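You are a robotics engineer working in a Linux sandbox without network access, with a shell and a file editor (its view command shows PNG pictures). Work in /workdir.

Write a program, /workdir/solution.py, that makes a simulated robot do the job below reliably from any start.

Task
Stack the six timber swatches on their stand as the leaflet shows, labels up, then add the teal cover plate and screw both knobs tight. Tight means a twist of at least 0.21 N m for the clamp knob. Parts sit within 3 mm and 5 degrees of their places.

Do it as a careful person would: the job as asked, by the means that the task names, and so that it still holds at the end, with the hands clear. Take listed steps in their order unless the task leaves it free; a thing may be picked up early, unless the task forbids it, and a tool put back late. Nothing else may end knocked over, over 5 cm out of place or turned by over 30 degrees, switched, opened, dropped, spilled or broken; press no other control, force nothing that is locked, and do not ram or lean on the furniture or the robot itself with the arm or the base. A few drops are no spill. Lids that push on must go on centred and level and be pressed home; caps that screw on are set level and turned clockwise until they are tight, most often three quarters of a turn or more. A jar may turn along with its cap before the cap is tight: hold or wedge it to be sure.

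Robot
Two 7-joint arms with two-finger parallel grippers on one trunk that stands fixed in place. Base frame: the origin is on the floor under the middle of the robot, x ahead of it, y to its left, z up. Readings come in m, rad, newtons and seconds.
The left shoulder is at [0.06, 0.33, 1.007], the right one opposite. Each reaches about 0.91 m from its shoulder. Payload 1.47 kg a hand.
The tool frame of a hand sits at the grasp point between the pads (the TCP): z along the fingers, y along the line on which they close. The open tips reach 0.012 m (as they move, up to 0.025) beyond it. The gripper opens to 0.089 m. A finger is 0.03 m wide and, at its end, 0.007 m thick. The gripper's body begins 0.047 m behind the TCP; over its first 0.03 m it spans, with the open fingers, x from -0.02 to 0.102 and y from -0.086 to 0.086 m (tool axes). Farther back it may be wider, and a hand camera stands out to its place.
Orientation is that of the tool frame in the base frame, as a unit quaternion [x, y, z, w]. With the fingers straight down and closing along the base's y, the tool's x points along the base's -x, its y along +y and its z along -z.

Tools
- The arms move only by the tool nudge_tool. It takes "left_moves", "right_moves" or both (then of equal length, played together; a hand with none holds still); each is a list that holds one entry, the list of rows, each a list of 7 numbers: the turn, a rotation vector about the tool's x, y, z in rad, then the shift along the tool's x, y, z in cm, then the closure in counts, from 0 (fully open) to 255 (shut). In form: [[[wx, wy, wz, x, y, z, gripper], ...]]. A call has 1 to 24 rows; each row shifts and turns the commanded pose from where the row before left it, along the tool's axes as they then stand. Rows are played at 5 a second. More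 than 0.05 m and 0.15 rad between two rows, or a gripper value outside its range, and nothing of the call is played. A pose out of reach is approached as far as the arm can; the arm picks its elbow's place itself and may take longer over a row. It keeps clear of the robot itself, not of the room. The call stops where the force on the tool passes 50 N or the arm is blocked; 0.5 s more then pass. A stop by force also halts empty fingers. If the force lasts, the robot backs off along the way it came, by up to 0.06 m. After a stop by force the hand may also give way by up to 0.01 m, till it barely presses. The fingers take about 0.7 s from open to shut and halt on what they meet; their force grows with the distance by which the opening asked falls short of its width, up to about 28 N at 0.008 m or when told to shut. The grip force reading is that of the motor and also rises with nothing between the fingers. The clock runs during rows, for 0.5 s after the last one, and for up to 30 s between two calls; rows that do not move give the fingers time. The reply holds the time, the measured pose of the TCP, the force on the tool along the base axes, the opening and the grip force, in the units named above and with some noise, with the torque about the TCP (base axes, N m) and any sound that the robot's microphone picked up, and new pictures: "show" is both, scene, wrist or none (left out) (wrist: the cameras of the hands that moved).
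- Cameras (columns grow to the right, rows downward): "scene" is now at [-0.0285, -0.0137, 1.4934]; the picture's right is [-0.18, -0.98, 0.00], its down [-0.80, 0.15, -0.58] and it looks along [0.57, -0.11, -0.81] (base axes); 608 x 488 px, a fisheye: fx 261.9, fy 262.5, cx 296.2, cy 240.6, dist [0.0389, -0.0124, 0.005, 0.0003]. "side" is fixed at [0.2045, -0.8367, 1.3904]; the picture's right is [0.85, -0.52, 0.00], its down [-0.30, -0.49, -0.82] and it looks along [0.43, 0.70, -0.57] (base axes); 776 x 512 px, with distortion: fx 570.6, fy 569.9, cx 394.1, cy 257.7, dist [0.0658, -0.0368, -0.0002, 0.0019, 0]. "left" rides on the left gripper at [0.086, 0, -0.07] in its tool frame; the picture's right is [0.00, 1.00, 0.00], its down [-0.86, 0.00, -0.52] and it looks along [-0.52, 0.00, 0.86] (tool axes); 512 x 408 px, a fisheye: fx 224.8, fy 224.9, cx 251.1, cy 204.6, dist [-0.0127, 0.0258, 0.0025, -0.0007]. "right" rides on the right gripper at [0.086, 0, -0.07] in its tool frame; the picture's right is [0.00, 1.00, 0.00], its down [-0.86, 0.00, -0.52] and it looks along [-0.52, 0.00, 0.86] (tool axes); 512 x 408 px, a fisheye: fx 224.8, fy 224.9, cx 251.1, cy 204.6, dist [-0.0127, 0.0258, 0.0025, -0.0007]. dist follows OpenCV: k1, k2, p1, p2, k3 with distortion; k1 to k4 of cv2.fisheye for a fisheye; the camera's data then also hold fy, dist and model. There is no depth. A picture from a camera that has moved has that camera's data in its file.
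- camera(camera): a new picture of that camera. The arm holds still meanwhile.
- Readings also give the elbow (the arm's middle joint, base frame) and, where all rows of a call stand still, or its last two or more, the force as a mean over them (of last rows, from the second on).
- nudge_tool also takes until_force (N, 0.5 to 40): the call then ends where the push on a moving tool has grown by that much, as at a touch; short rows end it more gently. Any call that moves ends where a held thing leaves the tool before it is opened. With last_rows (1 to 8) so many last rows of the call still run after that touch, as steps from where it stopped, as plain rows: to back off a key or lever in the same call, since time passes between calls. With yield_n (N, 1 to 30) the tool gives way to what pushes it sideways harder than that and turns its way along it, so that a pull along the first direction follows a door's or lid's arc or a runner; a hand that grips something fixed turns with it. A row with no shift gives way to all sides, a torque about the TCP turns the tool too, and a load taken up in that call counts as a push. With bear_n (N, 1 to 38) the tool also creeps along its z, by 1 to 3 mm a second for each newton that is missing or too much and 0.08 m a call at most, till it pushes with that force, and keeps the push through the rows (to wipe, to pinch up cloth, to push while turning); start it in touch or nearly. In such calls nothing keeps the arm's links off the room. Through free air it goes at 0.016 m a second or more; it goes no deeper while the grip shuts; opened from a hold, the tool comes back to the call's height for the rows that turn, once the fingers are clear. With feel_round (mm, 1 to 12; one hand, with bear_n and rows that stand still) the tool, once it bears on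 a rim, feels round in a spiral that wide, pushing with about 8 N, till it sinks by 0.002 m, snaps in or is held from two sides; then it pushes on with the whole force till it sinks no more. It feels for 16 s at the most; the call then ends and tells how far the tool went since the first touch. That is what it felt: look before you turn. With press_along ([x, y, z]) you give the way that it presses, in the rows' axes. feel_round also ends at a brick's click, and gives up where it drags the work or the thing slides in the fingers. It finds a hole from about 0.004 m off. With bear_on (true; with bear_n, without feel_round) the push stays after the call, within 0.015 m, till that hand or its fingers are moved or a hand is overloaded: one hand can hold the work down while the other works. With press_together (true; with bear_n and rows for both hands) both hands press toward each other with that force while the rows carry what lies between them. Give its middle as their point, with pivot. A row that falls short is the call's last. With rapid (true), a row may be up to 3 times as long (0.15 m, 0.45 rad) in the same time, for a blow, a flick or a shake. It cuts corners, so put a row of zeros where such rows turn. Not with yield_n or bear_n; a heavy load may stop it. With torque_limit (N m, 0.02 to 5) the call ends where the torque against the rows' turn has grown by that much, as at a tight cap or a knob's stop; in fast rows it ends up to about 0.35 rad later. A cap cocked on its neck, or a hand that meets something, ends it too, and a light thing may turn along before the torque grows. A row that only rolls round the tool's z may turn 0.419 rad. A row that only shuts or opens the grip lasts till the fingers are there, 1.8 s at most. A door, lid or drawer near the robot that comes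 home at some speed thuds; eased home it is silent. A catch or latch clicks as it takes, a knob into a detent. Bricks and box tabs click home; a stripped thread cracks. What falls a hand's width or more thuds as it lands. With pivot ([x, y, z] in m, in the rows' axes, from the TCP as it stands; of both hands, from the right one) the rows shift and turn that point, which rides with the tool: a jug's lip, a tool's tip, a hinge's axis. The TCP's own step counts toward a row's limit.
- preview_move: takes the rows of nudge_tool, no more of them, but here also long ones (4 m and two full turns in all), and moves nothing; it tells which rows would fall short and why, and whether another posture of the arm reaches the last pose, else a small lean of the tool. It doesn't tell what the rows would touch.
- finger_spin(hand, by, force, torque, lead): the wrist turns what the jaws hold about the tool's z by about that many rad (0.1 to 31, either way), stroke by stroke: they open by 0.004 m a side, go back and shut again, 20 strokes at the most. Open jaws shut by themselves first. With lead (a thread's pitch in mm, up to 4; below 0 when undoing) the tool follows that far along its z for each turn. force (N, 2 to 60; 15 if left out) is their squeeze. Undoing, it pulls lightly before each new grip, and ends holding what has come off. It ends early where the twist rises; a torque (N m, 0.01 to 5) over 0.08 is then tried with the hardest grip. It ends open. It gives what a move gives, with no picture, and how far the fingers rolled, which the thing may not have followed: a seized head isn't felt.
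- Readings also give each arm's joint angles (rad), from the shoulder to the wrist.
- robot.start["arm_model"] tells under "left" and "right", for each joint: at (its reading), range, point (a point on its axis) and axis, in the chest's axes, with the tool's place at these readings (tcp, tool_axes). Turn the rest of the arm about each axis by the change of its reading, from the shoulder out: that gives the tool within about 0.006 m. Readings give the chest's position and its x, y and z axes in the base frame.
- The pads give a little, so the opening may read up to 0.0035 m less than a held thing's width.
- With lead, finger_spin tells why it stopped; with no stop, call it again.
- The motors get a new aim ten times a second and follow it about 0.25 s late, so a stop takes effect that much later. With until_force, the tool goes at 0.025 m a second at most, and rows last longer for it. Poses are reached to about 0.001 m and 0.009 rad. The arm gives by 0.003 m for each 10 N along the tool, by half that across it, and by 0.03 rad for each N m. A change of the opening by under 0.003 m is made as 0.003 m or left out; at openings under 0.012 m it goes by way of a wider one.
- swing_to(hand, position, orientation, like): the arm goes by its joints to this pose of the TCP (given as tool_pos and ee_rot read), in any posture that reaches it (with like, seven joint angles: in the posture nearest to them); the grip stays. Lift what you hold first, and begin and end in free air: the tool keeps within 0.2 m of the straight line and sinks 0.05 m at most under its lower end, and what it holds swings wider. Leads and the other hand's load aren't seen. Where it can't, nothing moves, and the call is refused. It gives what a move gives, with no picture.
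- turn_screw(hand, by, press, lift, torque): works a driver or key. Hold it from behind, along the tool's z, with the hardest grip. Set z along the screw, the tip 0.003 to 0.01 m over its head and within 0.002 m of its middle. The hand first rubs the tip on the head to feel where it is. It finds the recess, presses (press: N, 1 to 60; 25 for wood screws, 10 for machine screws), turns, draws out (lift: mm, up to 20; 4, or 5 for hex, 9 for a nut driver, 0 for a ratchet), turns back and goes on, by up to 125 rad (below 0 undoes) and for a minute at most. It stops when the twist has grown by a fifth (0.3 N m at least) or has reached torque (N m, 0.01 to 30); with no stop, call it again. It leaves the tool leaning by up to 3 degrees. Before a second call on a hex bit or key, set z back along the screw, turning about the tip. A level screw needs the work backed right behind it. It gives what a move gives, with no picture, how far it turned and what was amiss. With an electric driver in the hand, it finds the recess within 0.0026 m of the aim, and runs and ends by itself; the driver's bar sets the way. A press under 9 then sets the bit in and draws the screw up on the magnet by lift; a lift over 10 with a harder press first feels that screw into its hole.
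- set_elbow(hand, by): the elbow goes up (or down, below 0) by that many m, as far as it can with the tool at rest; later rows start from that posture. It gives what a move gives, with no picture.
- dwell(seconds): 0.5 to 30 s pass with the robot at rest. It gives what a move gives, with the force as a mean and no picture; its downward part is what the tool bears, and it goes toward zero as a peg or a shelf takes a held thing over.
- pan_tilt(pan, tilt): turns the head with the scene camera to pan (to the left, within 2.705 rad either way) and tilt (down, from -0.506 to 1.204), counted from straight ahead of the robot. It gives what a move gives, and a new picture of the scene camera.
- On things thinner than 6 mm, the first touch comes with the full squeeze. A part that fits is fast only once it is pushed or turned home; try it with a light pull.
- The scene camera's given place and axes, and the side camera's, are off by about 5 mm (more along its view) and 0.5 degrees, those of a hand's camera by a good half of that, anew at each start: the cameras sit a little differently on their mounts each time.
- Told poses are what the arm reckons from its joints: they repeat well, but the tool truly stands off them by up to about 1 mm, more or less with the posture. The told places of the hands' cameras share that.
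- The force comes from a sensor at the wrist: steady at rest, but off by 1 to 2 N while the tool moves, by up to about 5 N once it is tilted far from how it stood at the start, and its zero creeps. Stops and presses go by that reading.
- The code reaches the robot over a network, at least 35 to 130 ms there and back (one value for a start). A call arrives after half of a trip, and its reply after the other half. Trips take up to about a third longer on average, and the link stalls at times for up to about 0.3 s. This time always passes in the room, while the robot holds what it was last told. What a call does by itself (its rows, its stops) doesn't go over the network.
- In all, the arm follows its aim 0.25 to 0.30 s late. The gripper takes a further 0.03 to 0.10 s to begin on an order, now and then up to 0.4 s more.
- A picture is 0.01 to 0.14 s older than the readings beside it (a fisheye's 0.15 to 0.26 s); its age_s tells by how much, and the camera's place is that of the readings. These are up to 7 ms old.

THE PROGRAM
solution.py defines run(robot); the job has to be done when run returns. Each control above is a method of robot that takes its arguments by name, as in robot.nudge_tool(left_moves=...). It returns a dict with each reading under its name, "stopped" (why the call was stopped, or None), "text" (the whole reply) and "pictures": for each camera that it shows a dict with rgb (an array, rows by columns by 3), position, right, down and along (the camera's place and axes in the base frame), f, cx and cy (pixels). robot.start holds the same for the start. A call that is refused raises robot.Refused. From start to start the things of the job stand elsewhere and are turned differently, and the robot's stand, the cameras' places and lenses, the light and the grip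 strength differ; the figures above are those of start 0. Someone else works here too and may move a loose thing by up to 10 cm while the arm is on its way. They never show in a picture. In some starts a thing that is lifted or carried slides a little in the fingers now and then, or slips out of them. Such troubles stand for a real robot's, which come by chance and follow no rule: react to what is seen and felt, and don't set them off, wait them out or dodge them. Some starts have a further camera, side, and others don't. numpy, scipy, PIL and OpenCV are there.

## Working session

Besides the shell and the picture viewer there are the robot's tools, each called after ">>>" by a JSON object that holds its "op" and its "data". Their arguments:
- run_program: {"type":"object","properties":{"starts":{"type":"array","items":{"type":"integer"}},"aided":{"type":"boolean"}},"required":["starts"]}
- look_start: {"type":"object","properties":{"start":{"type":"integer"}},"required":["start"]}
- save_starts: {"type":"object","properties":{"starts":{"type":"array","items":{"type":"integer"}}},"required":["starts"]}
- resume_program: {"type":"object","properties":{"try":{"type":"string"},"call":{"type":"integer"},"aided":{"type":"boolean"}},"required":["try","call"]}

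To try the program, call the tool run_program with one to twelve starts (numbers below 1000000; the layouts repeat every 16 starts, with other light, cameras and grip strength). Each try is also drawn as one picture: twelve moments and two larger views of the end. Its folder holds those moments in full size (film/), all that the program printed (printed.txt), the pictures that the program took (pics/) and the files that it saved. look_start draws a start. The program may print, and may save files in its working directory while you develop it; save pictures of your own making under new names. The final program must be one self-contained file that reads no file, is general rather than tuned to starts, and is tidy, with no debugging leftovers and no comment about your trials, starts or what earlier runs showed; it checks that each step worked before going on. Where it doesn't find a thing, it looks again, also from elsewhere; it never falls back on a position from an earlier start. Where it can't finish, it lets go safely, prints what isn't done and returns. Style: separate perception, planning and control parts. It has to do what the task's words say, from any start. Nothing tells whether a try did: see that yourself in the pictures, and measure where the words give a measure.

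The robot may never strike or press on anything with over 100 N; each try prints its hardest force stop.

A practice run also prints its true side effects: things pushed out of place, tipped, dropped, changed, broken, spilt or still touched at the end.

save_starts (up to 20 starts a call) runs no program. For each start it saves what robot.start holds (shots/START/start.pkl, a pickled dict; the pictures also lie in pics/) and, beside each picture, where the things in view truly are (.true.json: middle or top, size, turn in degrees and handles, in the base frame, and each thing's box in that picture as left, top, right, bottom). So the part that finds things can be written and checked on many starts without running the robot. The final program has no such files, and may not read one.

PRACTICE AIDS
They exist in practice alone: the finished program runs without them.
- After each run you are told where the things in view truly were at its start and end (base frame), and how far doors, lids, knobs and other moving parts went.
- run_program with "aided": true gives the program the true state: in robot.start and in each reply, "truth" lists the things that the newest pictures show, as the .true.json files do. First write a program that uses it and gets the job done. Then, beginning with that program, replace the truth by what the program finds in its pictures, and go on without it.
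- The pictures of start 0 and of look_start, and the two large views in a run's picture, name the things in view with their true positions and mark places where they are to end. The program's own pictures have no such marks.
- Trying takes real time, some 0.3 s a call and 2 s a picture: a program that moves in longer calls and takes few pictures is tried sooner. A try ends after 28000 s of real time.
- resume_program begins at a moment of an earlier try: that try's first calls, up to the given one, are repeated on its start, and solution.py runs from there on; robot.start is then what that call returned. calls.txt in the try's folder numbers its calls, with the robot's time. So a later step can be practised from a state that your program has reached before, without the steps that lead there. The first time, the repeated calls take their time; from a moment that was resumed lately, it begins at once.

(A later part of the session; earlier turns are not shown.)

```bash
cd /workdir/dev; cat p6_job.py
```

```text
# ======================================================================================
# The job
# ======================================================================================

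MOST_STEPS, MOST_SETBACKS = 120, 35
TIGHT, TWIST_AIM = 0.21, 0.28      # N m; the aim leaves room for the sensor's noise
PARKED = {"left": hand_pose((0.42, 0.40, 1.02), 0), "right": hand_pose((0.42, -0.42, 1.02), 0)}
OVERHEAD = {"left": hand_pose((0.56, 0.25, 1.02), 0), "right": hand_pose((0.56, -0.30, 1.02), 0)}
SURVEY = [(side, hand_pose((0.56, y, 0.96), 0, np.radians(25)))
          for side, y in (("left", 0.16), ("right", -0.42), ("right", -0.13))]
CALIBRATION = {"right": [hand_pose((0.66, -0.16, 0.90), yaw) for yaw in np.radians([110, 0, -110])],
               "left": [hand_pose((0.68, 0.20, 0.89), yaw) for yaw in np.radians([80, -80])]}
CLOSER_LOOKS = [[(side, hand_pose((0.62, y, 0.92), yaw, np.radians(15))) for yaw in (0.0, 0.9, -0.9)]
                for side, y in (("right", -0.25), ("right", -0.05), ("right", -0.48), ("left", 0.08), ("left", 0.28))]
OVER_STAND = hand_pose((0, 0, STUD_HEIGHT + 0.045), 0)
HOLE_SEARCH = [(0, 0), *polygon(0.0008, 6)[[0, 3, 1, 4, 2, 5]], *polygon(0.0015, 6, np.pi / 6)]


class Unfinished(Exception):
    """The job cannot go on."""


class Setback(Exception):
    """A step has gone wrong; the job goes on from the state that this has left."""


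@dataclass
class Load:
    """A part in a hand, with its pose in the tool frame."""
    name: str
    pose: np.ndarray
    fallen: bool                   # it was not taken from lying flat

    @property
    def shape(self):
        return SHAPES[self.name]

    @property
    def width(self):
        return span(self.shape, inverse(self.pose))


class Job:
    def __init__(self, robot):
        self.arms = {side: Arm(robot, side) for side in SHOULDERS}
        self.right = self.arms["right"]
        self.active = None             # the arm that is out over the bench
        self.load = None
        self.scene = Scene()
        self.tight = []
        self.misses = Counter()        # tries at a grip since the last one that worked, per part
        self.home = None               # where the stand stood before it was drawn closer
        self.measured = None           # the stand's pose as last measured from straight above

    def work(self):
        self.survey()
        steps = setbacks = 0
        while len(self.tight) < len(KNOBS):
            checkpoint(self, "%04d" % DBG["calls"]) #dbg
            steps, setbacks = steps + 1, setbacks + (not self.attempt(self.next_step))
            if steps > MOST_STEPS or setbacks > MOST_SETBACKS:
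                raise Unfinished("too much has gone wrong")
        for _ in range(0 if self.home is None else 3):
            checkpoint(self, "%04d" % DBG["calls"]) #dbg
            self.attempt(self.return_stand)

    @staticmethod
    def attempt(step):
        try:
            step()
        except Setback as setback:
            print(f"Setback: {setback}.")
            return False
        return True

    def next_step(self):
        scene, name = self.scene, self.scene.next_part()
        loose = [knob for knob in KNOBS if knob in scene.stacked and knob not in self.tight]
        if self.load:
            self.put_away()
        elif scene.fallen and "stand" in scene.poses:
            self.rescue(scene.uppermost_fallen())
        elif scene.missing():
            self.locate()
        elif building_reach(scene.poses["stand"]) < SPARE_REACH:
            self.draw_stand_closer()
        elif self.measured is not scene.poses["stand"]:
            self.measure_stand()
        elif loose:
            self.screw_down(loose[0])
        elif self.misses[name] > 2 or (grip := plan_stacking_grip(scene, name)) is None:
            self.move_aside(name, stand_solids(scene.poses["stand"]))
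        else:
            self.pick(self.right, name, grip)
            self.stack()

    def undone(self):
        return [f"the {name} is not on the stand" for name in LAYERS + KNOBS if name not in self.scene.stacked] + \
               [f"the {name} is not tight" for name in KNOBS if name in self.scene.stacked and name not in self.tight]

    # ---- Getting about ----

    def go(self, arm, target, **options):
        """A straight move through free air."""
        chaos(self, arm, target) #dbg
        arrived = np.allclose(target, arm.aim) or arm.move(target, **options)
        self.check_load(arm)
        if not arrived:
            arm.rise(0.04)
            self.untwist(arm)
            raise Setback(f"the {arm.side} hand was stopped on its way")

    def untwist(self, arm):
        """Where an arm has become twisted, takes its hand up and back and swings it into the plain posture."""
        if arm.twisted:
            note("UNTWIST", arm.side, arm.read("joint angles")) #dbg
            arm.rise(0.06)
            back = 0.06 * unit((SHOULDERS[arm.side] - arm.aim[:3, 3]) * (1, 1, 0))
            arm.move(shifted(arm.aim, back + (OVERHEAD[arm.side] - arm.aim)[2, 3] * UP))
            arm.swing(OVERHEAD[arm.side])

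    def travel(self, arm, target):
        """Takes a hand over everything to a pose; the other hand makes room first."""
        if self.active not in (None, arm):
            self.park()
        self.active = arm
        if not self.load:
            self.untwist(arm)
        if distance(arm.aim, target) > 0.012 or np.linalg.norm(turn_between(arm.aim, target)) > 0.1:
            if self.load:
                points = np.vstack([hand_points(arm.gap), apply(self.load.pose, self.load.shape.rims)])
                height = crossing_height(arm.side, arm.aim, target, points, self.scene.bench, obstacles(self.scene))
                heights = max(height, arm.aim[2, 3]), height
            else:
                heights = [max(self.scene.bench + STUD_HEIGHT + 0.05, pose[2, 3]) for pose in (arm.aim, target)]
            for pose, height in zip((arm.aim, target), heights):
                self.go(arm, shifted(pose, (height - pose[2, 3]) * UP))
        self.go(arm, target)

    def park(self):
        if self.active:
            self.travel(self.active, PARKED[self.active.side])
            self.active = None

    def look_from(self, side, pose, opening=FULL_GAP):
        """A picture from a tool pose; the jaws open wider only once they are there."""
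        arm = self.arms[side]
        arm.opening = min(arm.opening, opening)
        self.travel(arm, pose)
        if opening > arm.opening:
            arm.jaws(opening)
        return arm.look()

    # ---- Finding things ----

    def survey(self):
        """Finds the parts, and calibrates both hand cameras and the bench height on them."""
        if self.scene.outline is not None: return #dbg
        for side, arm in self.arms.items():
            arm.swing(PARKED[side])
        views = {"left": [], "right": []}
        for side, pose in SURVEY:
            views[side].append(self.look_from(side, pose))
            if side == "left" or len(views[side]) == 2:
                views[side] += [self.look_from(side, pose) for pose in CALIBRATION[side]]
        self.scene.find_missing(views["left"][:1] + views["right"][:2])
        if self.scene.missing():
            self.scene.find_missing(views["left"][1:] + views["right"][2:])
        for side, spread in (("right", 0.002), ("left", 0.0003)):
            self.scene.bench = calibrate(views[side], self.scene.poses, self.scene.bench, spread)
            note("calibrated", side, self.arms[side].mount * 1000, self.scene.bench, np.median(np.abs(calibrate.dbg[1])), len(calibrate.dbg[2])) #dbg
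        if self.scene.missing():
            self.scene.find_missing(views["left"] + views["right"])

    def locate(self):
        """Looks for the missing parts where they were last and then all over the bench, until one turns up."""
        def suspected():
            return [looks_at(self.scene.last_seen[name]) for name in self.scene.missing() if name in self.scene.last_seen]

        for looks in [*suspected(), SURVEY[::-1], *CLOSER_LOOKS]:
            if self.search(looks) or any(self.search(closer) for closer in suspected()):
                return
        raise Unfinished(f"the {self.scene.missing()[0]} is nowhere to be seen")

    def search(self, looks):
        """Takes these looks; true as soon as they show a missing part."""
        scene, views = self.scene, []
        for side, pose in looks:
            views.append(self.look_from(side, pose))
            if scene.find_missing(views[-1:]):
                return True
        if any(scene.find_fallen(name, views) for name in scene.missing() if name != "stand"):
            return True
        for view in views:
            scene.forget_moved(view)
        return scene.find_missing(views)

    def update(self, view):
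        """Takes in what a view shows of the other parts. A fallen part may cover others, so those are not given up."""
        if not self.scene.missing() and not self.scene.fallen:
            self.scene.forget_moved(view)
        if self.scene.missing():
            self.scene.find_missing([view])

    def recognise(self, name, view):
        """Measures a part from close by and checks that it is still about where it was."""
        scene, before, fallen = self.scene, self.scene.poses[name], name in self.scene.fallen
        if not scene.confirm(name, view):
            scene.lose(name)
        self.update(view)
        if name not in scene.poses or fallen != (name in scene.fallen) or distance(before, scene.poses[name]) > 0.012 or \
                abs(wrap(yaw_of(before) - yaw_of(scene.poses[name]), SHAPES[name].symmetry)) > 0.4:
            raise Setback(f"the {name} is not where it was")

    # ---- Taking and putting down ----

    def check_load(self, arm):
        if self.load and arm.gap < self.load.width - 0.008:
            load, self.load = self.load, None
            note("SLIPPED", load.name, arm.gap, (arm.pose @ load.pose)[:3, 3], np.degrees(yaw_of(arm.pose @ load.pose))) #dbg
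            self.scene.lose(load.name, arm.pose @ load.pose)
            arm.rise(0.03)
            raise Setback(f"the {load.name} slipped out of the fingers")

    def grasp(self, arm, name, grip):
        """Shuts the fingers on a part, and checks by feel and by sight that they hold it as meant."""
        shape, scene = SHAPES[name], self.scene
        width = span(shape, grip)
        self.misses[name] += 1
        self.recognise(name, self.look_from(arm.side, above(scene.poses[name] @ grip, HOVER), width + JAW_PLAY))
        target = scene.poses[name] @ grip
        if clearance(apply(target, hand_points(width + JAW_PLAY)), obstacles(scene, but=(name,))) <= 0:
            raise Setback(f"something is in the way of the {name}")
        self.go(arm, above(target, 0.028))
        if scene.is_still_there(name, arm.look()) and \
                (arm.move(target, step=0.005, until_force=4) or arm.pose[2, 3] < target[2, 3] + 0.002):
            arm.settle(target, tolerance=0.0007)
            arm.jaws(0.0)
            note("gripped", name, arm.gap, arm.read("ft_force"), diff(target, arm.pose)) #dbg
            load = Load(name, inverse(grip), name in scene.fallen)
            load.pose[[0, 2], 3] = (inverse(arm.pose) @ scene.poses[name])[[0, 2], 3]
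            if abs(arm.gap - width) < 0.004 and (load.fallen or is_plausible(shape, self.fit_load(arm.look(), load))):
                scene.take(name)
                self.load, self.misses[name] = load, 0
                return
            arm.jaws(max(arm.gap, width) + JAW_PLAY)
        arm.move(above(arm.aim, 0.05))
        scene.lose(name)
        raise Setback(f"the fingers missed the {name}")

    def pick(self, arm, name, grip):
        self.grasp(arm, name, grip)
        self.go(arm, shifted(arm.aim, 0.03 * UP), step=0.015)

    @staticmethod
    def fit_load(view, load):
        """Finds how a held part sits between the fingers now."""
        fit = fit_held(load.shape, view.tool @ load.pose, view)
        note("held", load.name, diff(view.tool @ load.pose, fit.pose), "%.2f %.2f" % (fit.support(), fit.support(*LENGTHWISE)), show(fit)) #dbg
        if is_plausible(load.shape, fit):
            load.pose = inverse(view.tool) @ fit.pose
        return fit

    def measure_load(self, arm):
        """Looks at the held part anew; returns the picture, and whether the part could be made out."""
        view = arm.look()
        self.check_load(arm)
        return view, not self.load.fallen and is_plausible(self.load.shape, self.fit_load(view, self.load))

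    def put_down(self, arm, place):
        """Lets the held part go at a pose on the bench; it is looked for anew unless it is sure to lie there."""
        load, scene = self.load, self.scene
        self.travel(arm, shifted(place @ inverse(load.pose), 0.03 * UP))
        _, seen = self.measure_load(arm)
        target = place @ inverse(load.pose)
        if seen:
            self.go(arm, shifted(target, 0.012 * UP))
        arm.move(shifted(target, -0.004 * UP), step=0.003, until_force=3)
        self.check_load(arm)
        if seen and arm.pose[2, 3] < target[2, 3] + 0.004:
            scene.poses[load.name] = scene.lying(load.name, arm.pose @ load.pose)
        else:
            scene.lose(load.name, arm.pose @ load.pose)
        self.load = None
        arm.jaws(max(load.width + JAW_PLAY, 0.04))
        arm.move(shifted(arm.aim, (0.1 if load.fallen else 0.05) * unit(UP - arm.aim[:3, 2])))

    def move_aside(self, name, keep_clear):
        """Brings a part to a spot outside these boxes that is good to take it from, or first makes room for that."""
        move = plan_move(self.scene, name, keep_clear)
        if (move is None or self.misses[name] > 3) and (slide := plan_slide(self.scene, name)):
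            self.slide_part(name, *slide)
        elif move:
            self.move_part(name, *move)
        elif clearing := plan_clearing(self.scene, name, keep_clear):
            self.move_part(clearing[0], *clearing[1])
        else:
            raise Unfinished(f"there is no way to get at the {name}")

    def move_part(self, name, side, grip, place):
        note("move", name, side, "lean", 180 - np.degrees(tilt_of(self.scene.poses[name] @ grip)), "x", grip[0, 3], "to", place[:3, 3], np.degrees(yaw_of(place)), "tilt", np.degrees(tilt_of(place)), "hand", 180 - np.degrees(tilt_of(place @ grip))) #dbg
        self.pick(self.arms[side], name, grip)
        self.put_down(self.arms[side], place)

    def slide_part(self, name, side, touch, shift):
        """Draws a part that the fingers do not get around into the open."""
        arm, self.misses[name] = self.arms[side], 0
        note("slide", name, side, touch[:3, 3], shift) #dbg
        self.travel(arm, shifted(touch, STUD_HEIGHT * UP))
        arm.jaws(0.0)
        self.go(arm, shifted(touch, 0.02 * UP))
        if not arm.move(shifted(touch, -0.005 * UP), step=0.003, until_force=2):
            arm.drag(shift, 4)
        self.scene.lose(name, shifted(self.scene.poses[name], shift))
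        arm.rise(0.04)

    def rescue(self, name):
        """Lays a fallen part flat on the bench or, if it hangs on the studs in its turn, slides it down them."""
        scene = self.scene
        if name in LAYERS and scene.on_studs(name, scene.poses[name]):
            along = scene.poses["stand"][:3, 0] @ scene.poses[name][:3, :3]
            self.grasp(self.right, name, max(stacking_grips(name), key=lambda grip: along @ grip[:3, 0]))
            self.right.move(self.over_seat(self.foot_height()), step=0.002)
            self.seat_layer()
        else:
            self.move_aside(name, stand_solids(scene.poses["stand"]))

    def put_away(self):
        """Frees the hand of a part that cannot go on as planned."""
        arm, scene, load = self.active, self.scene, self.load
        arm.rise(max(scene.bench + STUD_HEIGHT + 0.05 - arm.aim[2, 3], 0.005), step=0.01)
        view, _ = self.measure_load(arm)
        if "stand" not in scene.poses:
            scene.find_missing([view], but=load.name)
        stand = stand_solids(scene.poses["stand"] if "stand" in scene.poses else scene.last_seen["stand"])
        place = FreeSpots(scene, load.name, arm.pose @ load.pose, stand).best(arm.side, inverse(load.pose), 0.001)
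        if place is None:
            raise Unfinished(f"there is no room to put the {load.name} down")
        self.put_down(arm, place)

    # ---- The stand ----

    def measure_stand(self, view=None):
        """Measures the stand from straight above, and evens out the scatter between such measurements."""
        scene, earlier = self.scene, self.measured
        self.recognise("stand", view or self.look_from("right", scene.poses["stand"] @ OVER_STAND))
        now = scene.poses["stand"]
        if earlier is not None and distance(earlier, now) < 0.0012 and np.linalg.norm(turn_between(earlier, now)) < 0.008:
            scene.poses["stand"] = earlier @ rigid(0.3 * (inverse(earlier) @ now)[:3, 3], 0.3 * turn_between(earlier, now))
        self.measured = scene.poses["stand"]

    def slide_stand(self, grip, goal, opening):
        """Grips the stand at a tool pose and slides it until the tool is at the goal."""
        arm = self.right
        arm.opening = opening
        self.go(arm, grip @ rigid((0, 0, -0.055)))
        if arm.move(grip, step=0.005, until_force=4):
            arm.jaws(0.0)
            arm.move(shifted(goal, 0.005 * unit(goal[:3, 3] - grip[:3, 3])), step=0.005)
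            arm.move(arm.pose)
            arm.jaws(opening)
        arm.move(arm.aim @ STAND_BACK)
        arm.jaws(FULL_GAP)

    def draw_stand_closer(self):
        """Clears a part out of the stand's way or, once that is free, draws the stand closer."""
        scene = self.scene
        shift, swept = plan_drag(scene)
        note("drag", shift, in_the_way(scene, swept), building_reach(scene.poses["stand"])) #dbg
        if hindrances := in_the_way(scene, swept):
            return self.move_aside(hindrances[0], [box for pose in swept for box in stand_solids(pose)])
        self.recognise("stand", self.look_from("right", stand_grip(scene)[0] @ STAND_BACK))
        if scene.missing() or in_the_way(scene, swept):
            return
        if self.home is None:
            self.home = scene.poses["stand"]
        grip, opening = stand_grip(scene)
        self.slide_stand(grip, shifted(grip, shift + 0.003 * unit(shift)), opening)
        self.find_stand_near(dragged(scene.poses["stand"], unit(shift), np.linalg.norm(shift), 0.6)[-1])

    def find_stand_near(self, guess):
        self.scene.poses["stand"] = guess
        view = self.right.look()
        if not self.scene.confirm("stand", view):
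            self.scene.lose("stand")
        self.update(view)

    def return_stand(self):
        """Slides the finished stand back towards where it stood, as far as the arm reaches."""
        scene = self.scene
        if "stand" not in scene.poses:
            self.locate()
        note("returned", diff(self.home, scene.poses["stand"])) #dbg
        if plan := plan_return(scene.poses["stand"], self.home):
            grip, goal = plan
            note("return to", diff(self.home, goal), tilt_of(grip)) #dbg
            self.recognise("stand", self.look_from("right", scene.poses["stand"] @ grip @ STAND_BACK))
            self.slide_stand(scene.poses["stand"] @ grip, goal @ grip, FULL_GAP - 0.01)
            self.find_stand_near(goal)

    # ---- Stacking ----

    def over_seat(self, height):
        """The tool pose with the held part lined up on the studs, its foot at that height over the stand's plate."""
        place = seat(self.load.name)
        place[2, 3] = height + self.load.shape.height
        held = max(self.load.pose @ self.load.shape.turns, key=lambda pose: pose[0, 0])
        return self.scene.poses["stand"] @ place @ inverse(held)

    def foot_height(self):
        """How high the held part's foot is over the stand's plate, at its holes."""
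        return apply(inverse(self.scene.poses["stand"]) @ self.right.pose @ self.load.pose, self.load.shape.foot)[2]

    def stack(self):
        """Puts the held part onto the studs, after a look from beside them at both."""
        arm, scene, load = self.right, self.scene, self.load
        aside = -(0.075 + load.shape.width / 2) * scene.poses["stand"][:3, 1]
        self.travel(arm, shifted(self.over_seat(STUD_HEIGHT + 0.015), aside))
        view, seen = self.measure_load(arm)
        if not seen and load.name in LAYERS:
            raise Setback(f"the {load.name} has shifted in the fingers")
        if scene.stand_has_moved(view, [solid(load.shape, view.tool @ load.pose)]):
            scene.lose("stand")
            raise Setback("the stand is not where it was")
        self.go(arm, self.over_seat(STUD_HEIGHT + 0.012))
        if load.name in KNOBS:
            self.start_knob()
            self.leave_on_studs()
        else:
            self.thread()
            self.seat_layer()

    def leave_on_studs(self):
        load, self.load = self.load, None
        self.scene.stacked.append(load.name)
        self.right.jaws(load.width + JAW_PLAY)

    def try_holes(self, height, floor, aside=(0, 0)):
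        """Lines the held part up at one height and lowers it gently; true if it gets below the other."""
        arm, offset = self.right, rigid((*aside, 0))
        self.measure_load(arm)
        arm.settle(offset @ self.over_seat(height), apply(self.load.pose, self.load.shape.foot))
        self.check_load(arm)
        arm.move(offset @ self.over_seat(floor - 0.006), step=0.002, until_force=2.5)
        self.check_load(arm)
        if self.foot_height() >= floor: note("BLOCKED", self.load.name, self.foot_height() * 1000, aside) #dbg
        return self.foot_height() < floor

    def thread(self):
        """Gets the held layer over the stud tips and past the shoulders below them, trying around if it catches."""
        name, height = self.load.name, STUD_HEIGHT + 0.004
        floor = max(STUD_HEIGHT - 0.017, seat(name)[2, 3] - SHAPES[name].height + 0.003)
        for aside in HOLE_SEARCH:
            if self.try_holes(height, floor, aside):
                return
            height = self.foot_height() + 0.005
            self.right.rise(0.005)
        self.measured = None
        raise Setback(f"the {name} does not go onto the studs")

    def seat_layer(self):
        """Slides the held layer down the studs until it rests, lets go, and checks from above that it sits."""
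        arm, scene, name = self.right, self.scene, self.load.name
        rest = seat(name)[2, 3] - SHAPES[name].height
        for _ in range(5):
            chaos(self, arm, shifted(arm.aim, (rest + .004 - self.foot_height()) * UP), True) #dbg
            arm.rise(rest - 0.003 - self.foot_height(), step=0.004, until_force=5)
            self.check_load(arm)
            note("lowered", name, (self.foot_height() - rest) * 1000, arm.read("ft_force")) #dbg
            if self.foot_height() < rest + 0.002:
                break
            self.measure_load(arm)
            arm.move(self.over_seat(self.foot_height() + 0.001), step=0.002)
        self.leave_on_studs()
        arm.rise(STUD_HEIGHT + 0.035 - seat(name)[2, 3])
        view = self.look_from("right", scene.poses["stand"] @ OVER_STAND)
        if not scene.shows_seated(name, view, scene.poses["stand"], play=0.0025):
            scene.lose(name, scene.place_of(name))
            raise Setback(f"the {name} does not sit in its place")
        self.measure_stand(view)

    # ---- The knobs ----

    def start_knob(self):
        """Sets the held knob on its stud, feeling round for it if need be; there the thread catches it."""
        arm, floor = self.right, STUD_HEIGHT - 0.0035
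        for _ in range(3):
            if self.try_holes(STUD_HEIGHT + 0.004, floor):
                return
            arm.feel_round()
            self.check_load(arm)
            note("felt", self.foot_height() * 1000, arm.reading.get("the right tool went since the first touch"), (arm.reading["stopped"] or "")[:90]) #dbg
            if self.foot_height() < floor:
                return
            arm.rise(0.008, step=0.003, until_force=5)
        self.measured = None
        raise Setback(f"the {self.load.name} does not go onto its stud")

    def knob_grip(self, name, knob, hand_roll):
        """The upright grip on two flats of a knob on its stud, about at that roll of the hand."""
        yaw = heading("right", knob) + hand_roll
        yaw += wrap(yaw_of(knob) - yaw, KNOB.symmetry)
        return level((*knob[:2, 3], max(knob[2, 3], self.scene.place_of(name)[2, 3]) + 0.0018), yaw) @ grip_at(KNOB, 0, 0, 0)

    def sight_knob(self, name):
        """Looks at a knob on its stud, from farther up if the hand shades it; returns its pose and the way it has to go."""
        arm, place = self.right, self.scene.place_of(name)
        arm.opening = KNOB.width + JAW_PLAY
        for height, turn in ((0.035, 0.0), (0.06, 0.0), (0.06, 1.0), (0.06, 2.0)):
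            over = hand_pose(place[:3, 3] + height * UP, yaw_of(place) + turn)
            if distance(arm.aim, place) < 0.01:
                self.go(arm, shifted(arm.aim, (over[2, 3] - arm.aim[2, 3]) * UP))
            self.travel(arm, over)
            if (knob := self.scene.knob_on_stud(name, arm.look())) is not None:
                return knob, knob[2, 3] - place[2, 3]
        self.scene.lose(name, place)
        self.measured = None
        raise Setback(f"the {name} is not seen on its stud")

    def take_knob(self, grip):
        """Brings the open fingers down around a knob."""
        arm = self.right
        self.go(arm, shifted(grip, (arm.aim[2, 3] - grip[2, 3]) * UP))
        if not arm.move(grip, step=0.004, until_force=4):
            arm.rise(0.02)
            raise Setback("the fingers do not get around the knob")
        arm.settle(grip)

    def screw_down(self, name):
        """Spins a knob down its stud, checks that it is down, and tightens it."""
        arm = self.right
        knob, left = self.sight_knob(name)
        if left > 0.0015:
            self.take_knob(self.knob_grip(name, knob, 0.0))
            for turn in range(1, int(left / THREAD_PITCH) + 3):
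                if not arm.spin(2 * np.pi, 0.2):
                    break
                arm.settle(self.knob_grip(name, level(knob[:3, 3] - turn * THREAD_PITCH * UP, yaw_of(arm.pose)),
                                          roll("right", arm.pose)))
            knob, left = self.sight_knob(name)
            if left > 0.003:
                raise Setback(f"the {name} has not gone down its stud")
        self.take_knob(self.knob_grip(name, knob, 1.2))
        twist = self.tighten()
        print(f"The {name} took a twist of {twist:.2f} N m.")
        if twist > TIGHT + 0.035:
            self.tight.append(name)
        arm.rise(0.03)

    def tighten(self):
        """Turns the knob between the fingers slowly to the twist aimed at; returns the greatest steady twist."""
        arm = self.right
        zero = np.mean([arm.twist(0.0) for _ in range(4)])
        arm.jaws(0.0)
        gap, twists, greatest = arm.gap, [], 0.0
        while greatest < TWIST_AIM and roll("right", arm.aim) > -1.7 and arm.gap < gap + 0.001:
            twists.append(arm.twist(0.05 if greatest > 0.12 else 0.1) - zero)
            greatest = max(greatest, sum(twists[-4:]) / 4)
        note("twists", zero, np.round(twists, 2).tolist(), gap, arm.gap, arm.read("ft_force")) #dbg
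        arm.jaws(KNOB.width + JAW_PLAY)
        return greatest

    def clear_hands(self):
        """Puts down what a hand still holds and takes both hands away."""
        if self.load:
            self.put_away()
        self.park()


def run(robot):
    job = Job(robot)
    job = resume(job, robot) #dbg
    try:
        job.work()
    except (Unfinished, Setback, robot.Refused) as trouble:
        print(f"Stopping: {trouble}.")
    try:
        job.clear_hands()
    except (Unfinished, Setback, robot.Refused) as trouble:
        print(f"The hands could not be taken away: {trouble}.")
    print("Not done: " + "; ".join(job.undone()) + "." if job.undone() else "The stack is built and both knobs are tight.")
```

```bash
cd /workdir/dev; cat p0_model.py p4_plan.py
```

```text
"""Stacks six timber swatches and a cover plate on their stand and screws both knobs tight.

The leaflet's order is longest swatch first, with the labelled ends stepping back like a stair.
The studs lie beyond the reach of an upright hand, so the stand is drawn closer, the stack is
built by the right hand (the left one passes parts over), and the stand is slid back again.

Sections: geometry, perception, planning, control, the job.
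"""
from collections import Counter
from dataclasses import dataclass, replace
from functools import cached_property
from itertools import product

import cv2
import numpy as np
from scipy.spatial.transform import Rotation

# ======================================================================================
# Geometry. Metres and radians; poses are 4x4 matrices in the base frame. A part's frame
# sits in the middle of its top face, z up, x towards its label end.
# ======================================================================================

UP = np.array([0.0, 0.0, 1.0])
BENCH_HEIGHT = 0.74            # usual bench height; the seed for the measured one
FARTHEST = 0.86                # the hands get at nothing that lies farther ahead
HOLE_INSET, HOLE_PITCH, HOLE_RADIUS = 0.022, 0.056, 0.0047
STUD_X = (-0.090, -0.034)      # along the stand
STUD_RADIUS, STUD_HEIGHT = 0.0039, 0.093
THREAD_PITCH = 0.00125
BOSS_RADIUS = 0.0085           # of the brass insert that a knob stands on
FULL_GAP = 0.0888


def wrap(angle, period=2 * np.pi):
    return (angle + period / 2) % period - period / 2


def unit(v):
    return v / (np.linalg.norm(v, axis=-1, keepdims=True) + 1e-12)


def rigid(shift=(0, 0, 0), turn=(0, 0, 0)):
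    """A pose from a position and a rotation vector, or many poses from arrays of them."""
    pose = np.tile(np.eye(4), (*np.broadcast_shapes(np.shape(shift), np.shape(turn))[:-1], 1, 1))
    pose[..., :3, :3] = Rotation.from_rotvec(turn).as_matrix()
    pose[..., :3, 3] = shift
    return pose


def level(position, yaw):
    return rigid(position, (0, 0, yaw))


def hand_pose(position, yaw, lean=0.0):
    """Fingers down, camera towards `yaw`; `lean` swings the fingertips towards the camera side."""
    return level(position, yaw) @ rigid(turn=(np.pi, 0, 0)) @ rigid(turn=(0, lean, 0))


def shifted(pose, offset):
    return rigid(offset) @ pose


def apply(pose, points):
    return np.asarray(points) @ pose[:3, :3].T + pose[:3, 3]


def carried(poses, points):
    """Points as they lie at each of the poses: shape (..., points, 3)."""
    return points @ np.swapaxes(poses[..., :3, :3], -1, -2) + poses[..., None, :3, 3]


def inverse(pose):
    return np.linalg.inv(pose)


def yaw_of(pose):
    return np.arctan2(pose[1, 0], pose[0, 0])


def tilt_of(poses):
    """The angle between z and straight up."""
    return np.arccos(np.clip(poses[..., 2, 2], -1, 1))


def turn_between(a, b):
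    return Rotation.from_matrix(a[:3, :3].T @ b[:3, :3]).as_rotvec()


def distance(a, b):
    """Distance between two poses over the bench."""
    return np.linalg.norm(a[:2, 3] - b[:2, 3])


def rectangle(x0, x1, y0, y1):
    return np.array([[x0, y0], [x1, y0], [x1, y1], [x0, y1]])


def polygon(radius, corners, phase=0.0):
    angles = phase + 2 * np.pi * np.arange(corners) / corners
    return radius * np.stack([np.cos(angles), np.sin(angles)], 1)


def depth_inside(outline, points):
    """How far points lie inside a convex, anticlockwise outline."""
    inward = unit(np.roll(outline, -1, 0) - outline)[:, ::-1] * (-1, 1)
    return (points[..., :2] @ inward.T - (outline * inward).sum(1)).min(-1)


def trace(outline, spacing):
    """Points along a closed outline, clear of its corners, with their tangents and side numbers."""
    points, tangents, sides = [], [], []
    for side, (a, b) in enumerate(zip(outline, np.roll(outline, -1, 0))):
        count = max(1, int(np.linalg.norm(b - a) / spacing))
        for share in (np.arange(count) + 1) / (count + 1):
            points.append([*(a + share * (b - a)), 0.0])
            tangents.append([*unit(b - a), 0.0])
            sides.append(side)
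    return np.array(points), np.array(tangents), np.array(sides)


def tip_reach(gap):
    """How far the fingertips stand out beyond the TCP; they swing on links as the jaws move."""
    return np.sqrt(0.055 ** 2 - ((gap - 0.018) / 2) ** 2) - 0.0297


@dataclass(eq=False)
class Shape:
    """An upright prism with holes, a printed mark and studs on its top face."""
    kind: str
    length: float
    width: float
    height: float
    symmetry: float                # smallest turn that maps it onto itself
    outline: np.ndarray
    holes: tuple = ()
    hole_radius: float = HOLE_RADIUS
    mark: np.ndarray = None
    studs: tuple = ()
    undercut: float = 0.0          # the flanks end this far above the foot

    @property
    def foot(self):
        """The point of the underside in the midst of the holes."""
        return np.array([np.mean(self.holes), 0.0, -self.height])

    @property
    def middle(self):
        return -self.height / 2 * UP

    def turned(self, pose, turn):
        """The pose after a turn about the part's middle, given in its own axes."""
        return pose @ rigid(self.middle, turn) @ rigid(-self.middle)

    @cached_property
    def turns(self):
        """The turns that leave it looking the same."""
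        return rigid(turn=np.arange(0, 2 * np.pi - 0.01, self.symmetry)[:, None] * UP)

    @cached_property
    def rims(self):
        """Points around the top and the foot."""
        rim = np.vstack([trace(self.outline, 0.02)[0], np.pad(self.outline, ((0, 0), (0, 1)))])
        return np.vstack([rim, rim - self.height * UP])


def board(kind, length, height, symmetry, mark=None):
    first = HOLE_INSET - length / 2
    return Shape(kind, length, 0.05, height, symmetry, rectangle(-length / 2, length / 2, -0.025, 0.025),
                 holes=(first, first + HOLE_PITCH), mark=mark)


def swatch(length):
    return board("swatch", length, 0.012, 2 * np.pi, rectangle(length / 2 - 0.016, length / 2 - 0.003, -0.019, 0.019))


KNOB = Shape("knob", 0.0285, 0.0285, 0.0167, np.pi / 4, polygon(0.0153, 8, np.pi / 8),
             holes=(0.0,), hole_radius=0.0043, undercut=0.0045)
SHAPES = {
    "stand": Shape("stand", 0.25, 0.10, 0.013, 2 * np.pi, rectangle(-0.125, 0.125, -0.05, 0.05),
                   mark=rectangle(-0.0555, 0.0555, -0.046, -0.0294), studs=STUD_X, undercut=0.003),
    "ipe": swatch(0.22), "teak": swatch(0.20), "cedar": swatch(0.18),
    "oak": swatch(0.16), "larch": swatch(0.14), "pine": swatch(0.12),
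    "cover": board("cover", 0.10, 0.008, np.pi),
    "first knob": KNOB, "second knob": KNOB,
}
LAYERS = ("ipe", "teak", "cedar", "oak", "larch", "pine", "cover")
KNOBS = ("first knob", "second knob")


def seat(name):
    """Where a part belongs, in the stand's frame."""
    if name in KNOBS:
        return rigid((STUD_X[KNOBS.index(name)], 0, seat("cover")[2, 3] + KNOB.height))
    top = sum(SHAPES[layer].height for layer in LAYERS[:LAYERS.index(name) + 1])
    return rigid((STUD_X[0] - SHAPES[name].holes[0], 0, top))


# ======================================================================================
# Planning
# ======================================================================================

SHOULDERS = {"left": np.array([0.06, 0.33, 1.007]), "right": np.array([0.06, -0.33, 1.007])}
ARM_LENGTH, WRIST_OFFSET, HAND_LENGTH = 0.649, 0.076, 0.247
SPARE_REACH = 0.012            # stretch that every planned pose leaves to the arm
MAX_ROLL = 2.5                 # of the hand, either way from pointing its camera away from the shoulder
LEANS = np.radians([0, 12, 24, 36])
FINGER_HALF_WIDTH = 0.015
FINGER_LIFT = 0.0010           # of the shut fingertips over the foot of what they hold
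JAW_PLAY = 0.014               # how much wider than a part the jaws open around it
HOVER = 0.08                   # height over a grip from which the hand looks at the part


def spare_reach(side, tools):
    """How much stretch the arm has left at tool poses of shape (..., 4, 4)."""
    wrist = tools[..., :3, 3] - HAND_LENGTH * tools[..., :3, 2] - SHOULDERS[side]
    along = (wrist * tools[..., :3, 2]).sum(-1)
    across = np.sqrt((wrist ** 2).sum(-1) - along ** 2)
    return ARM_LENGTH - np.hypot(along, across - WRIST_OFFSET)


def heading(side, tools):
    """Direction from the shoulder to the tool."""
    return np.arctan2(tools[..., 1, 3] - SHOULDERS[side][1], tools[..., 0, 3] - SHOULDERS[side][0])


def roll(side, tools):
    """The hand's turn from pointing its camera away from the shoulder; the last joint follows it."""
    return wrap(np.arctan2(tools[..., 0, 1], -tools[..., 1, 1]) - heading(side, tools))


def reachable(side, tools):
    """Whether the arm reaches these poses and the hovering places above them; a hand that leans far rolls little."""
    spare = np.minimum(spare_reach(side, tools), spare_reach(side, shifted(tools, HOVER * UP)))
    return (spare > SPARE_REACH) & (np.abs(roll(side, tools)) < np.where(tools[..., 2, 2] < -0.75, MAX_ROLL, 1.0))


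def plain_posture(side, tool):
    """About the joint angles with which an arm is at a pose with its elbow straight up."""
    sign = 1 if side == "right" else -1
    return np.array([sign * heading(side, tool), 0.0, 0.0, 1.9, 0.0, 1.3, -sign * roll(side, tool)])


def above(tool, height):
    """The place from which a grip is approached: as nearly over it as the plane of the pads allows."""
    return shifted(tool, height * unit(UP - tool[2, 1] * tool[:3, 1]))


def path(side, start, end, step, start_roll=None):
    """Evenly spaced tool poses on the straight way to `end`; the hand never rolls across its joint's stop."""
    start_roll = roll(side, start) if start_roll is None else start_roll
    swing = heading(side, end) + roll(side, end) - heading(side, start) - start_roll
    rest = turn_between(level((0, 0, 0), swing) @ start, end)
    shift = end[:3, 3] - start[:3, 3]
    count = max(1, int(np.ceil(max(np.linalg.norm(shift) / step, (abs(swing) + np.linalg.norm(rest)) / 0.14))))
    turned = shifted(start, -start[:3, 3])
    return np.array([level(start[:3, 3] + share * shift, share * swing) @ turned @ rigid(turn=share * rest)
                     for share in np.arange(1, count + 1) / count])


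def looks_at(pose):
    """Hands and tool poses from which a place on the bench is seen closely from three sides."""
    place = np.array([*pose[:2, 3], BENCH_HEIGHT + 0.16])
    side = "right" if place[1] < 0.08 else "left"
    looks = []
    for turn in (0.0, 1.3, -1.3):
        yaw = heading(side, pose) + turn
        tool = hand_pose(place - level((0, 0, 0), yaw)[:3, 0] * 0.03, yaw)
        while spare_reach(side, tool) < SPARE_REACH:
            tool = shifted(tool, 0.01 * unit((SHOULDERS[side] - place) * (1, 1, 0)))
        looks.append((side, tool))
    return looks


# ---- Room for the hand ----

def hand_points(gap):
    """Points on the outside of the fingers, the gripper's body and the wrist, in the tool frame."""
    tip = tip_reach(gap)
    fingers = [(x, side * (gap / 2 + y), tip - back) for x in (-FINGER_HALF_WIDTH, 0, FINGER_HALF_WIDTH) for side in (-1, 1)
               for y, back in ((0, 0), (0.007, 0), (0.012, 0.02), (0.03, 0.045))]
    body = [(x, y, z) for z, rear in ((-0.047, -0.02), (-0.077, -0.045))
            for x in np.linspace(rear, 0.102, 6) for y in np.linspace(-1, 1, 7) * (gap / 2 + 0.045)]
    wrist = [(x, y, z) for z, radius in ((-0.14, 0.052), (-HAND_LENGTH, WRIST_OFFSET + 0.052)) for x, y in polygon(radius, 12)]
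    return np.array(fingers + body + wrist)


def clearance(points, solids):
    """The least distance from each set of points, of shape (..., points, 3), to any of the boxes."""
    least = np.full(points.shape[:-2], 1.0)
    for pose, low, high in solids:
        local = apply(inverse(pose), points)
        least = np.minimum(least, np.linalg.norm(local - np.clip(local, low, high), axis=-1).min(-1))
    return least


def stand_solids(stand):
    """The stand with all the room that its finished stack takes."""
    return [solid(SHAPES["stand"], stand), *(solid(SHAPES[name], stand @ seat(name)) for name in LAYERS + KNOBS)]


def surroundings(scene, name, margin):
    """An upright box round a part in any pose, that much wider than it."""
    pose = scene.poses[name]
    frame = level(pose[:3, 3], yaw_of(pose))
    rims = apply(inverse(frame) @ pose, SHAPES[name].rims)
    return frame, rims.min(0) - (margin, margin, 0.15), rims.max(0) + (margin, margin, 0.15)


def obstacles(scene, but=()):
    """Everything on the bench, the studs included."""
    return scene.solids(but) + scene.studs()


def crossing_height(side, start, end, points, bench, solids):
    """The lowest TCP height at which the hand and its load, given as points, pass well over everything."""
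    way = carried(np.concatenate([[start], path(side, start, end, 0.02)]), points)
    over_tcp = way - np.linspace(start[2, 3], end[2, 3], len(way))[:, None, None] * UP
    lowest = bench + 0.03 - over_tcp[..., 2].min()
    for height in lowest + np.arange(0, 0.14, 0.01):
        if clearance(over_tcp + height * UP, solids).min() > 0.014:
            break
    return height


# ---- Grips, given as tool poses in the part's frame ----

def grip_at(shape, x, yaw, lean):
    """A grip across a part, with the lowest corner of the fingertips just above its foot."""
    tips = (x, 0, FINGER_LIFT + FINGER_HALF_WIDTH * np.sin(lean) - shape.height)
    return hand_pose(tips, yaw, lean) @ rigid((0, 0, -tip_reach(shape.width)))


def stacking_grips(name):
    """Upright grips with which a part goes down the studs; the gripper's body must pass them."""
    shape = SHAPES[name]
    studs_stand_out = STUD_HEIGHT - seat(name)[2, 3] > 0.055
    x = max(0.0, shape.holes[-1] + 0.037) if studs_stand_out else 0.0
    return shape.turns @ grip_at(shape, x, 0, 0)


def span(shape, grip):
    """How wide a part is between the jaws."""
    return np.ptp(shape.rims @ grip[:3, 1])


def grip_offsets(shape):
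    return [x for x in (0, -0.025, 0.025, -0.05, 0.05, -0.075, 0.075) if abs(x) < max(shape.length / 2 - 0.02, 0.001)]


def moving_grips(name):
    """All grips that serve to move a part that lies flat, the surest first."""
    shape = SHAPES[name]
    yaws = np.arange(0, 2 * np.pi - 0.01, min(shape.symmetry, np.pi))
    options = sorted(product(grip_offsets(shape), LEANS), key=lambda o: abs(o[0]) + 0.08 * o[1])
    return [grip_at(shape, x, yaw, lean) for x, lean in options for yaw in yaws]


def rescuing_grips(name, pose, bench):
    """Grips on two faces of a part in any pose. First come those that can set it down most nearly level."""
    shape, options = SHAPES[name], []
    if name in KNOBS:
        axes, points = np.pad(polygon(1.0, 8), ((0, 0), (0, 1))), [(0, 0, 0), (0, 0, 0.005)]
    else:
        axes, points = np.vstack([np.eye(3)[1:], -np.eye(3)[1:]]), [(x, 0, 0) for x in grip_offsets(shape)]
    for axis in (axis for axis in axes if abs(pose[2, :3] @ axis) < 0.72):
        down = unit(axis * (pose[2, :3] @ axis) - pose[2, :3])
        facing = np.eye(4)
        facing[:3, :3] = np.column_stack([np.cross(axis, down), axis, down])
        width = span(shape, facing)
        hand = np.vstack([hand_points(width + JAW_PLAY), hand_points(width + 0.005)])
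        for point, lean, depth in product(points, np.radians(np.arange(-20, 51, 10)), (0.005, 0.002, -0.001)):
            grip = shifted(facing, shape.middle + point) @ rigid(turn=(0, lean, 0)) @ rigid((0, 0, depth - tip_reach(width)))
            if apply(pose @ grip, hand)[:, 2].min() > bench + 0.001 and clearance(apply(grip, hand), [solid(shape, np.eye(4))]) > 0:
                slant = abs(np.arcsin(grip[0, 2])) * (name in LAYERS)
                cost = 3 * tilt_of(resting_pose(shape, grip)) + slant + 10 * abs(point[0]) - 60 * depth - 60 * point[2]
                options.append((cost, grip))
    return [grip for _, grip in sorted(options, key=lambda option: option[0])]


def grip_room(side, width, tools, solids):
    """Free room at each tool pose around a hand that is open for this width; nothing where the arm does not reach."""
    return reachable(side, tools) * clearance(carried(tools, hand_points(width + JAW_PLAY)), solids)


def plan_stacking_grip(scene, name):
    """The grip with which the right hand can take a part straight to the studs, if there is one."""
    grips = stacking_grips(name)
    tools = scene.poses[name] @ grips
    room = grip_room("right", SHAPES[name].width, tools, obstacles(scene, but=(name,)))
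    merit = np.minimum(room, 0.01) - 0.001 * np.abs(roll("right", tools))
    return grips[np.argmax(merit + (room > 0.002))] if room.max() > 0.002 else None


# ---- Moving parts over the bench ----

ATTITUDES = rigid(turn=np.radians(np.mgrid[-120:121:5, -120:121:5, 0:1].reshape(3, -1).T))


def resting_pose(shape, grip):
    """The most level pose in which a hand with this grip can let a part go, relative to where it then comes to lie."""
    sideways, lean = ATTITUDES[:, 2] @ grip[:, 1], np.arctan2(ATTITUDES[:, 2] @ grip[:, 0], -ATTITUDES[:, 2] @ grip[:, 2])
    poses = shifted(ATTITUDES[(np.abs(sideways) < 0.6) & (lean > -0.44) & (lean < 1.5)], shape.middle) @ rigid(-shape.middle)
    foot = carried(poses, shape.rims)[..., 2].min(1)
    hand = carried(poses @ grip, hand_points(span(shape, grip)))[..., 2].min(1) - FINGER_LIFT
    best = np.argmin(tilt_of(poses) - 5 * foot + 200 * np.maximum(foot - hand - 0.004, 0))
    pivot = min(shape.rims, key=lambda point: apply(poses[best], point)[2])
    return shifted(poses[best], (*(pivot - apply(poses[best], pivot))[:2], -shape.height - min(foot[best], hand[best])))


class FreeSpots:
    """The places on the bench where a part can lie, outside the given boxes, for the right hand to take upright."""

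    def __init__(self, scene, name, pose, keep_clear):
        shape = self.shape = SHAPES[name]
        self.others = obstacles(scene, but=(name,))
        reserved = self.others + keep_clear
        swings = np.radians(np.arange(-180, 180, 15)) if name in LAYERS else np.zeros(1)
        grid = np.array([rigid((x, y, 0)) for x in np.arange(0.42, 0.8, 0.0125) for y in np.arange(-0.6, 0.35, 0.0125)])
        spots = (grid[:, None] @ np.array([level((0, 0, scene.bench + shape.height), yaw_of(pose) + s) for s in swings]))
        spots, swings = spots.reshape(-1, 4, 4), np.tile(swings, len(grid))
        final = spots[:, None] @ stacking_grips(name)
        keep = spare_reach("right", shifted(final[:, 0], HOVER * UP)) > SPARE_REACH + 0.008
        keep &= depth_inside(scene.outline, carried(spots, np.pad(shape.outline, ((0, 0), (0, 1))))).min(-1) > 0.012
        spots, swings, final = spots[keep], swings[keep], final[keep]
        room = clearance(carried(spots, shape.rims), reserved)
        self.spots, swings, final, room = (values[room > 0.004] for values in (spots, swings, final, room))
        self.room = np.minimum(room, grip_room("right", shape.width, final, reserved).max(-1))
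        self.effort = np.linalg.norm(self.spots[:, :2, 3] - pose[:2, 3], axis=1) + 0.04 * np.abs(swings)
        if name != scene.next_part():      # a part that has to wait keeps off the ground that both hands reach
            self.effort += 0.6 * ramp(self.spots[:, 1, 3], -0.12, -0.02)

    def best(self, side, grip, least_room):
        """The pose in which a hand with this grip lets the part go at the roomiest of the near spots, or None."""
        rest = resting_pose(self.shape, grip)
        for turn in self.shape.turns:
            places = self.spots @ turn @ rest
            usable = np.minimum(self.room, grip_room(side, span(self.shape, grip), places @ grip, self.others))
            if np.any(usable > least_room):
                return places[np.argmax(np.minimum(usable, 0.018) - 0.03 * self.effort + (usable > least_room))]
        return None


def plan_move(scene, name, keep_clear):
    """How to bring a part to a free spot: (hand, grip, the pose to let it go in), or None."""
    pose = scene.poses[name]
    may_cover = [surroundings(scene, name, 0.015)] if name in scene.fallen and scene.missing() else []
    free = FreeSpots(scene, name, pose, keep_clear + may_cover)
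    grips = rescuing_grips(name, pose, scene.bench) if name in scene.fallen else moving_grips(name)
    for least_room, grip, side in product((0.005, 0.001), grips, ("right", "left")):
        if grip_room(side, span(SHAPES[name], grip), pose @ grip, free.others) > least_room:
            place = free.best(side, grip, least_room + 0.003)
            if place is not None:
                return side, grip, place
    return None


def plan_slide(scene, name):
    """How to draw a part into the open with the shut fingertips on its top: (hand, tool pose, shift), or None."""
    shape, pose, others = SHAPES[name], scene.poses[name], obstacles(scene, but=(name,))
    middle = apply(pose, shape.middle)
    flat = scene.lying(name, level(middle, yaw_of(pose)))
    core = shape.rims - 0.004 * np.sign(shape.rims - shape.middle) * (1, 1, 0)
    core = np.vstack([core, apply(inverse(flat) @ pose, core)])
    beside = [box for box in others if clearance(apply(flat, core), [box]) > 0]
    shifts = np.arange(0.01, 0.155, 0.01)[:, None, None] * np.pad(polygon(1.0, 24), ((0, 0), (0, 1)))
    ends = shifted(flat, shifts)
    free = np.minimum.accumulate(clearance(carried(ends, core), beside)) > 0
    free &= (depth_inside(scene.outline, carried(ends, shape.rims)).min(-1) > 0.005) & (np.linalg.norm(shifts, axis=-1) > 0.015)
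    shifts, ends = shifts[free], ends[free]
    tools = ends[:, None] @ np.array(moving_grips(name))
    room = np.maximum(*(grip_room(side, shape.width, tools, others).max(1) for side in SHOULDERS))
    room = np.minimum(room, clearance(carried(ends, shape.rims), beside) + 0.003)
    top = middle + UP / np.abs(pose[2, :3] / (shape.length, shape.width, shape.height)).max() / 2
    touches = [hand_pose(top, yaw, lean) @ rigid((FINGER_HALF_WIDTH * (lean > 0), 0, -tip_reach(0.0)))
               for lean in (0.0, 0.45, 0.9) for yaw in (0.0, 0.8, -0.8, 1.6, -1.6)]
    for shift in sorted(shifts[room > 0.006], key=np.linalg.norm):
        for touch, side in product(touches, ("right", "left")):
            way = shifted(touch, np.linspace(0, 1, 8)[:, None] * shift)
            if reachable(side, way).all() and clearance(carried(way, hand_points(0.0)), others).min() > 0:
                return side, touch, shift
    return None


def plan_clearing(scene, name, keep_clear):
    """The nearest loose part that can be moved well away from one that it hems in, and its move; or None."""
    gaps = {other: clearance(apply(pose, SHAPES[other].rims), [surroundings(scene, name, 0.0)])
            for other, pose in scene.poses.items() if other not in (name, "stand")}
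    for other in sorted(gaps, key=gaps.get):
        covered = name in scene.fallen and gaps[other] == 0
        if gaps[other] < 0.07 and not covered:
            if move := plan_move(scene, other, [*keep_clear, surroundings(scene, name, 0.075)]):
                return other, move
    return None


# ---- Moving the stand ----

def building_reach(stand):
    """Spare reach of the upright right hand at the worst of the places where it builds the stack."""
    tools = [stand @ hand_pose((x, 0, STUD_HEIGHT + 0.045), 0) for x in (STUD_X[0], 0.01)]
    return spare_reach("right", np.array(tools)).min()


def dragged(stand, direction, length, swivel):
    """The stand's poses, a centimetre apart, while it is drawn by its inner stud.

    The stud is off the middle, so the stand trails round it; `swivel` is 1 if the jaws let it turn freely.
    """
    poses, gyration = [stand], 0.07
    for _ in range(round(length / 0.01)):
        stud = apply(poses[-1], (STUD_X[1], 0, 0))
        lever = stud - poses[-1][:3, 3]
        turn = swivel * np.cross(lever, 0.01 * direction)[2] / (gyration ** 2 + lever @ lever)
        poses.append(level(stud + 0.01 * direction, yaw_of(poses[-1]) + turn) @ rigid((-STUD_X[1], 0, 0)))
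    return poses


def in_the_way(scene, stands):
    """The loose parts that the stand would touch at any of these poses, or hem in at the last ones."""
    plates = [solid(SHAPES["stand"], stand) for stand in stands]
    neighbours = stand_solids(stands[-1]) + stand_solids(stands[-2])

    def hemmed_in(name, pose):
        tools = pose @ np.array([grip for grip in moving_grips(name) if tilt_of(grip) > np.pi - 0.3])
        return clearance(carried(tools, hand_points(SHAPES[name].width + JAW_PLAY)), neighbours).max() < 0.004

    return [name for name, pose in scene.poses.items() if name != "stand" and
            (clearance(apply(pose, SHAPES[name].rims), plates) < 0.005 or hemmed_in(name, pose))]


def plan_drag(scene):
    """The shift of the inner stud that brings the stand within reach, and the poses that it may pass through."""
    stand, plans = scene.poses["stand"], []
    for bearing in np.radians(np.arange(150, 241, 10)):
        direction = np.array([np.cos(bearing), np.sin(bearing), 0.0])
        reaches = [building_reach(pose) for pose in dragged(stand, direction, 0.25, 0.6)]
        if max(reaches) > SPARE_REACH + 0.012:
            length = 0.01 * np.argmax(np.array(reaches) > SPARE_REACH + 0.012)
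            ways = [dragged(stand, direction, length, swivel)[1:] for swivel in (0.3, 0.9)]
            swept = [pose for pair in zip(*ways) for pose in pair]
            hindrance = sum(0.03 if name in KNOBS or name == "cover" else 0.08 for name in in_the_way(scene, swept))
            plans.append((length + hindrance, length * direction, swept))
    return min(plans, key=lambda plan: plan[0])[1:]


ACROSS_STACK = [hand_pose((0.018, 0, 0.029), yaw, lean) @ rigid((0, 0, -tip_reach(0.05)))
                for yaw, lean in ((0.0, 0.0), (np.pi, np.radians(30)))]
STAND_BACK = rigid((0, 0, -0.08))      # from a grip on the stand to where the hand looks at it


def sliding_reach(tool):
    """Spare reach at a grip on the stand, and on the way there and back."""
    return spare_reach("right", np.array([tool, shifted(tool @ STAND_BACK, 0.012 * UP)])).min()


def stand_grip(scene):
    """The tool pose and opening that take the stand by its inner stud or, once that is covered, across the stack."""
    stand = scene.poses["stand"]
    if len(scene.stacked) > 4:
        return max(stand @ ACROSS_STACK, key=sliding_reach), FULL_GAP - 0.01
    stack = seat(scene.stacked[-1])[2, 3] if scene.stacked else 0.0
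    place = apply(stand, (STUD_X[1], 0, max(STUD_HEIGHT - 0.022, stack + 0.034)))
    return hand_pose(place, wrap(yaw_of(stand) + np.pi / 2, np.pi), np.radians(30)), 0.028


def plan_return(stand, home):
    """The grip that slides the finished stand nearest to home and the pose that it gets to; None if it gains little."""
    for share, grip in product(np.linspace(1, 0, 21), ACROSS_STACK):
        goal = level(stand[:3, 3] + share * (home - stand)[:3, 3], yaw_of(home))
        if min(sliding_reach(stand @ grip), sliding_reach(goal @ grip)) > SPARE_REACH / 2:
            worthwhile = distance(stand, goal) > 0.015 or np.linalg.norm(turn_between(stand, goal)) > 0.15
            return (grip, goal) if worthwhile else None
    return None
```

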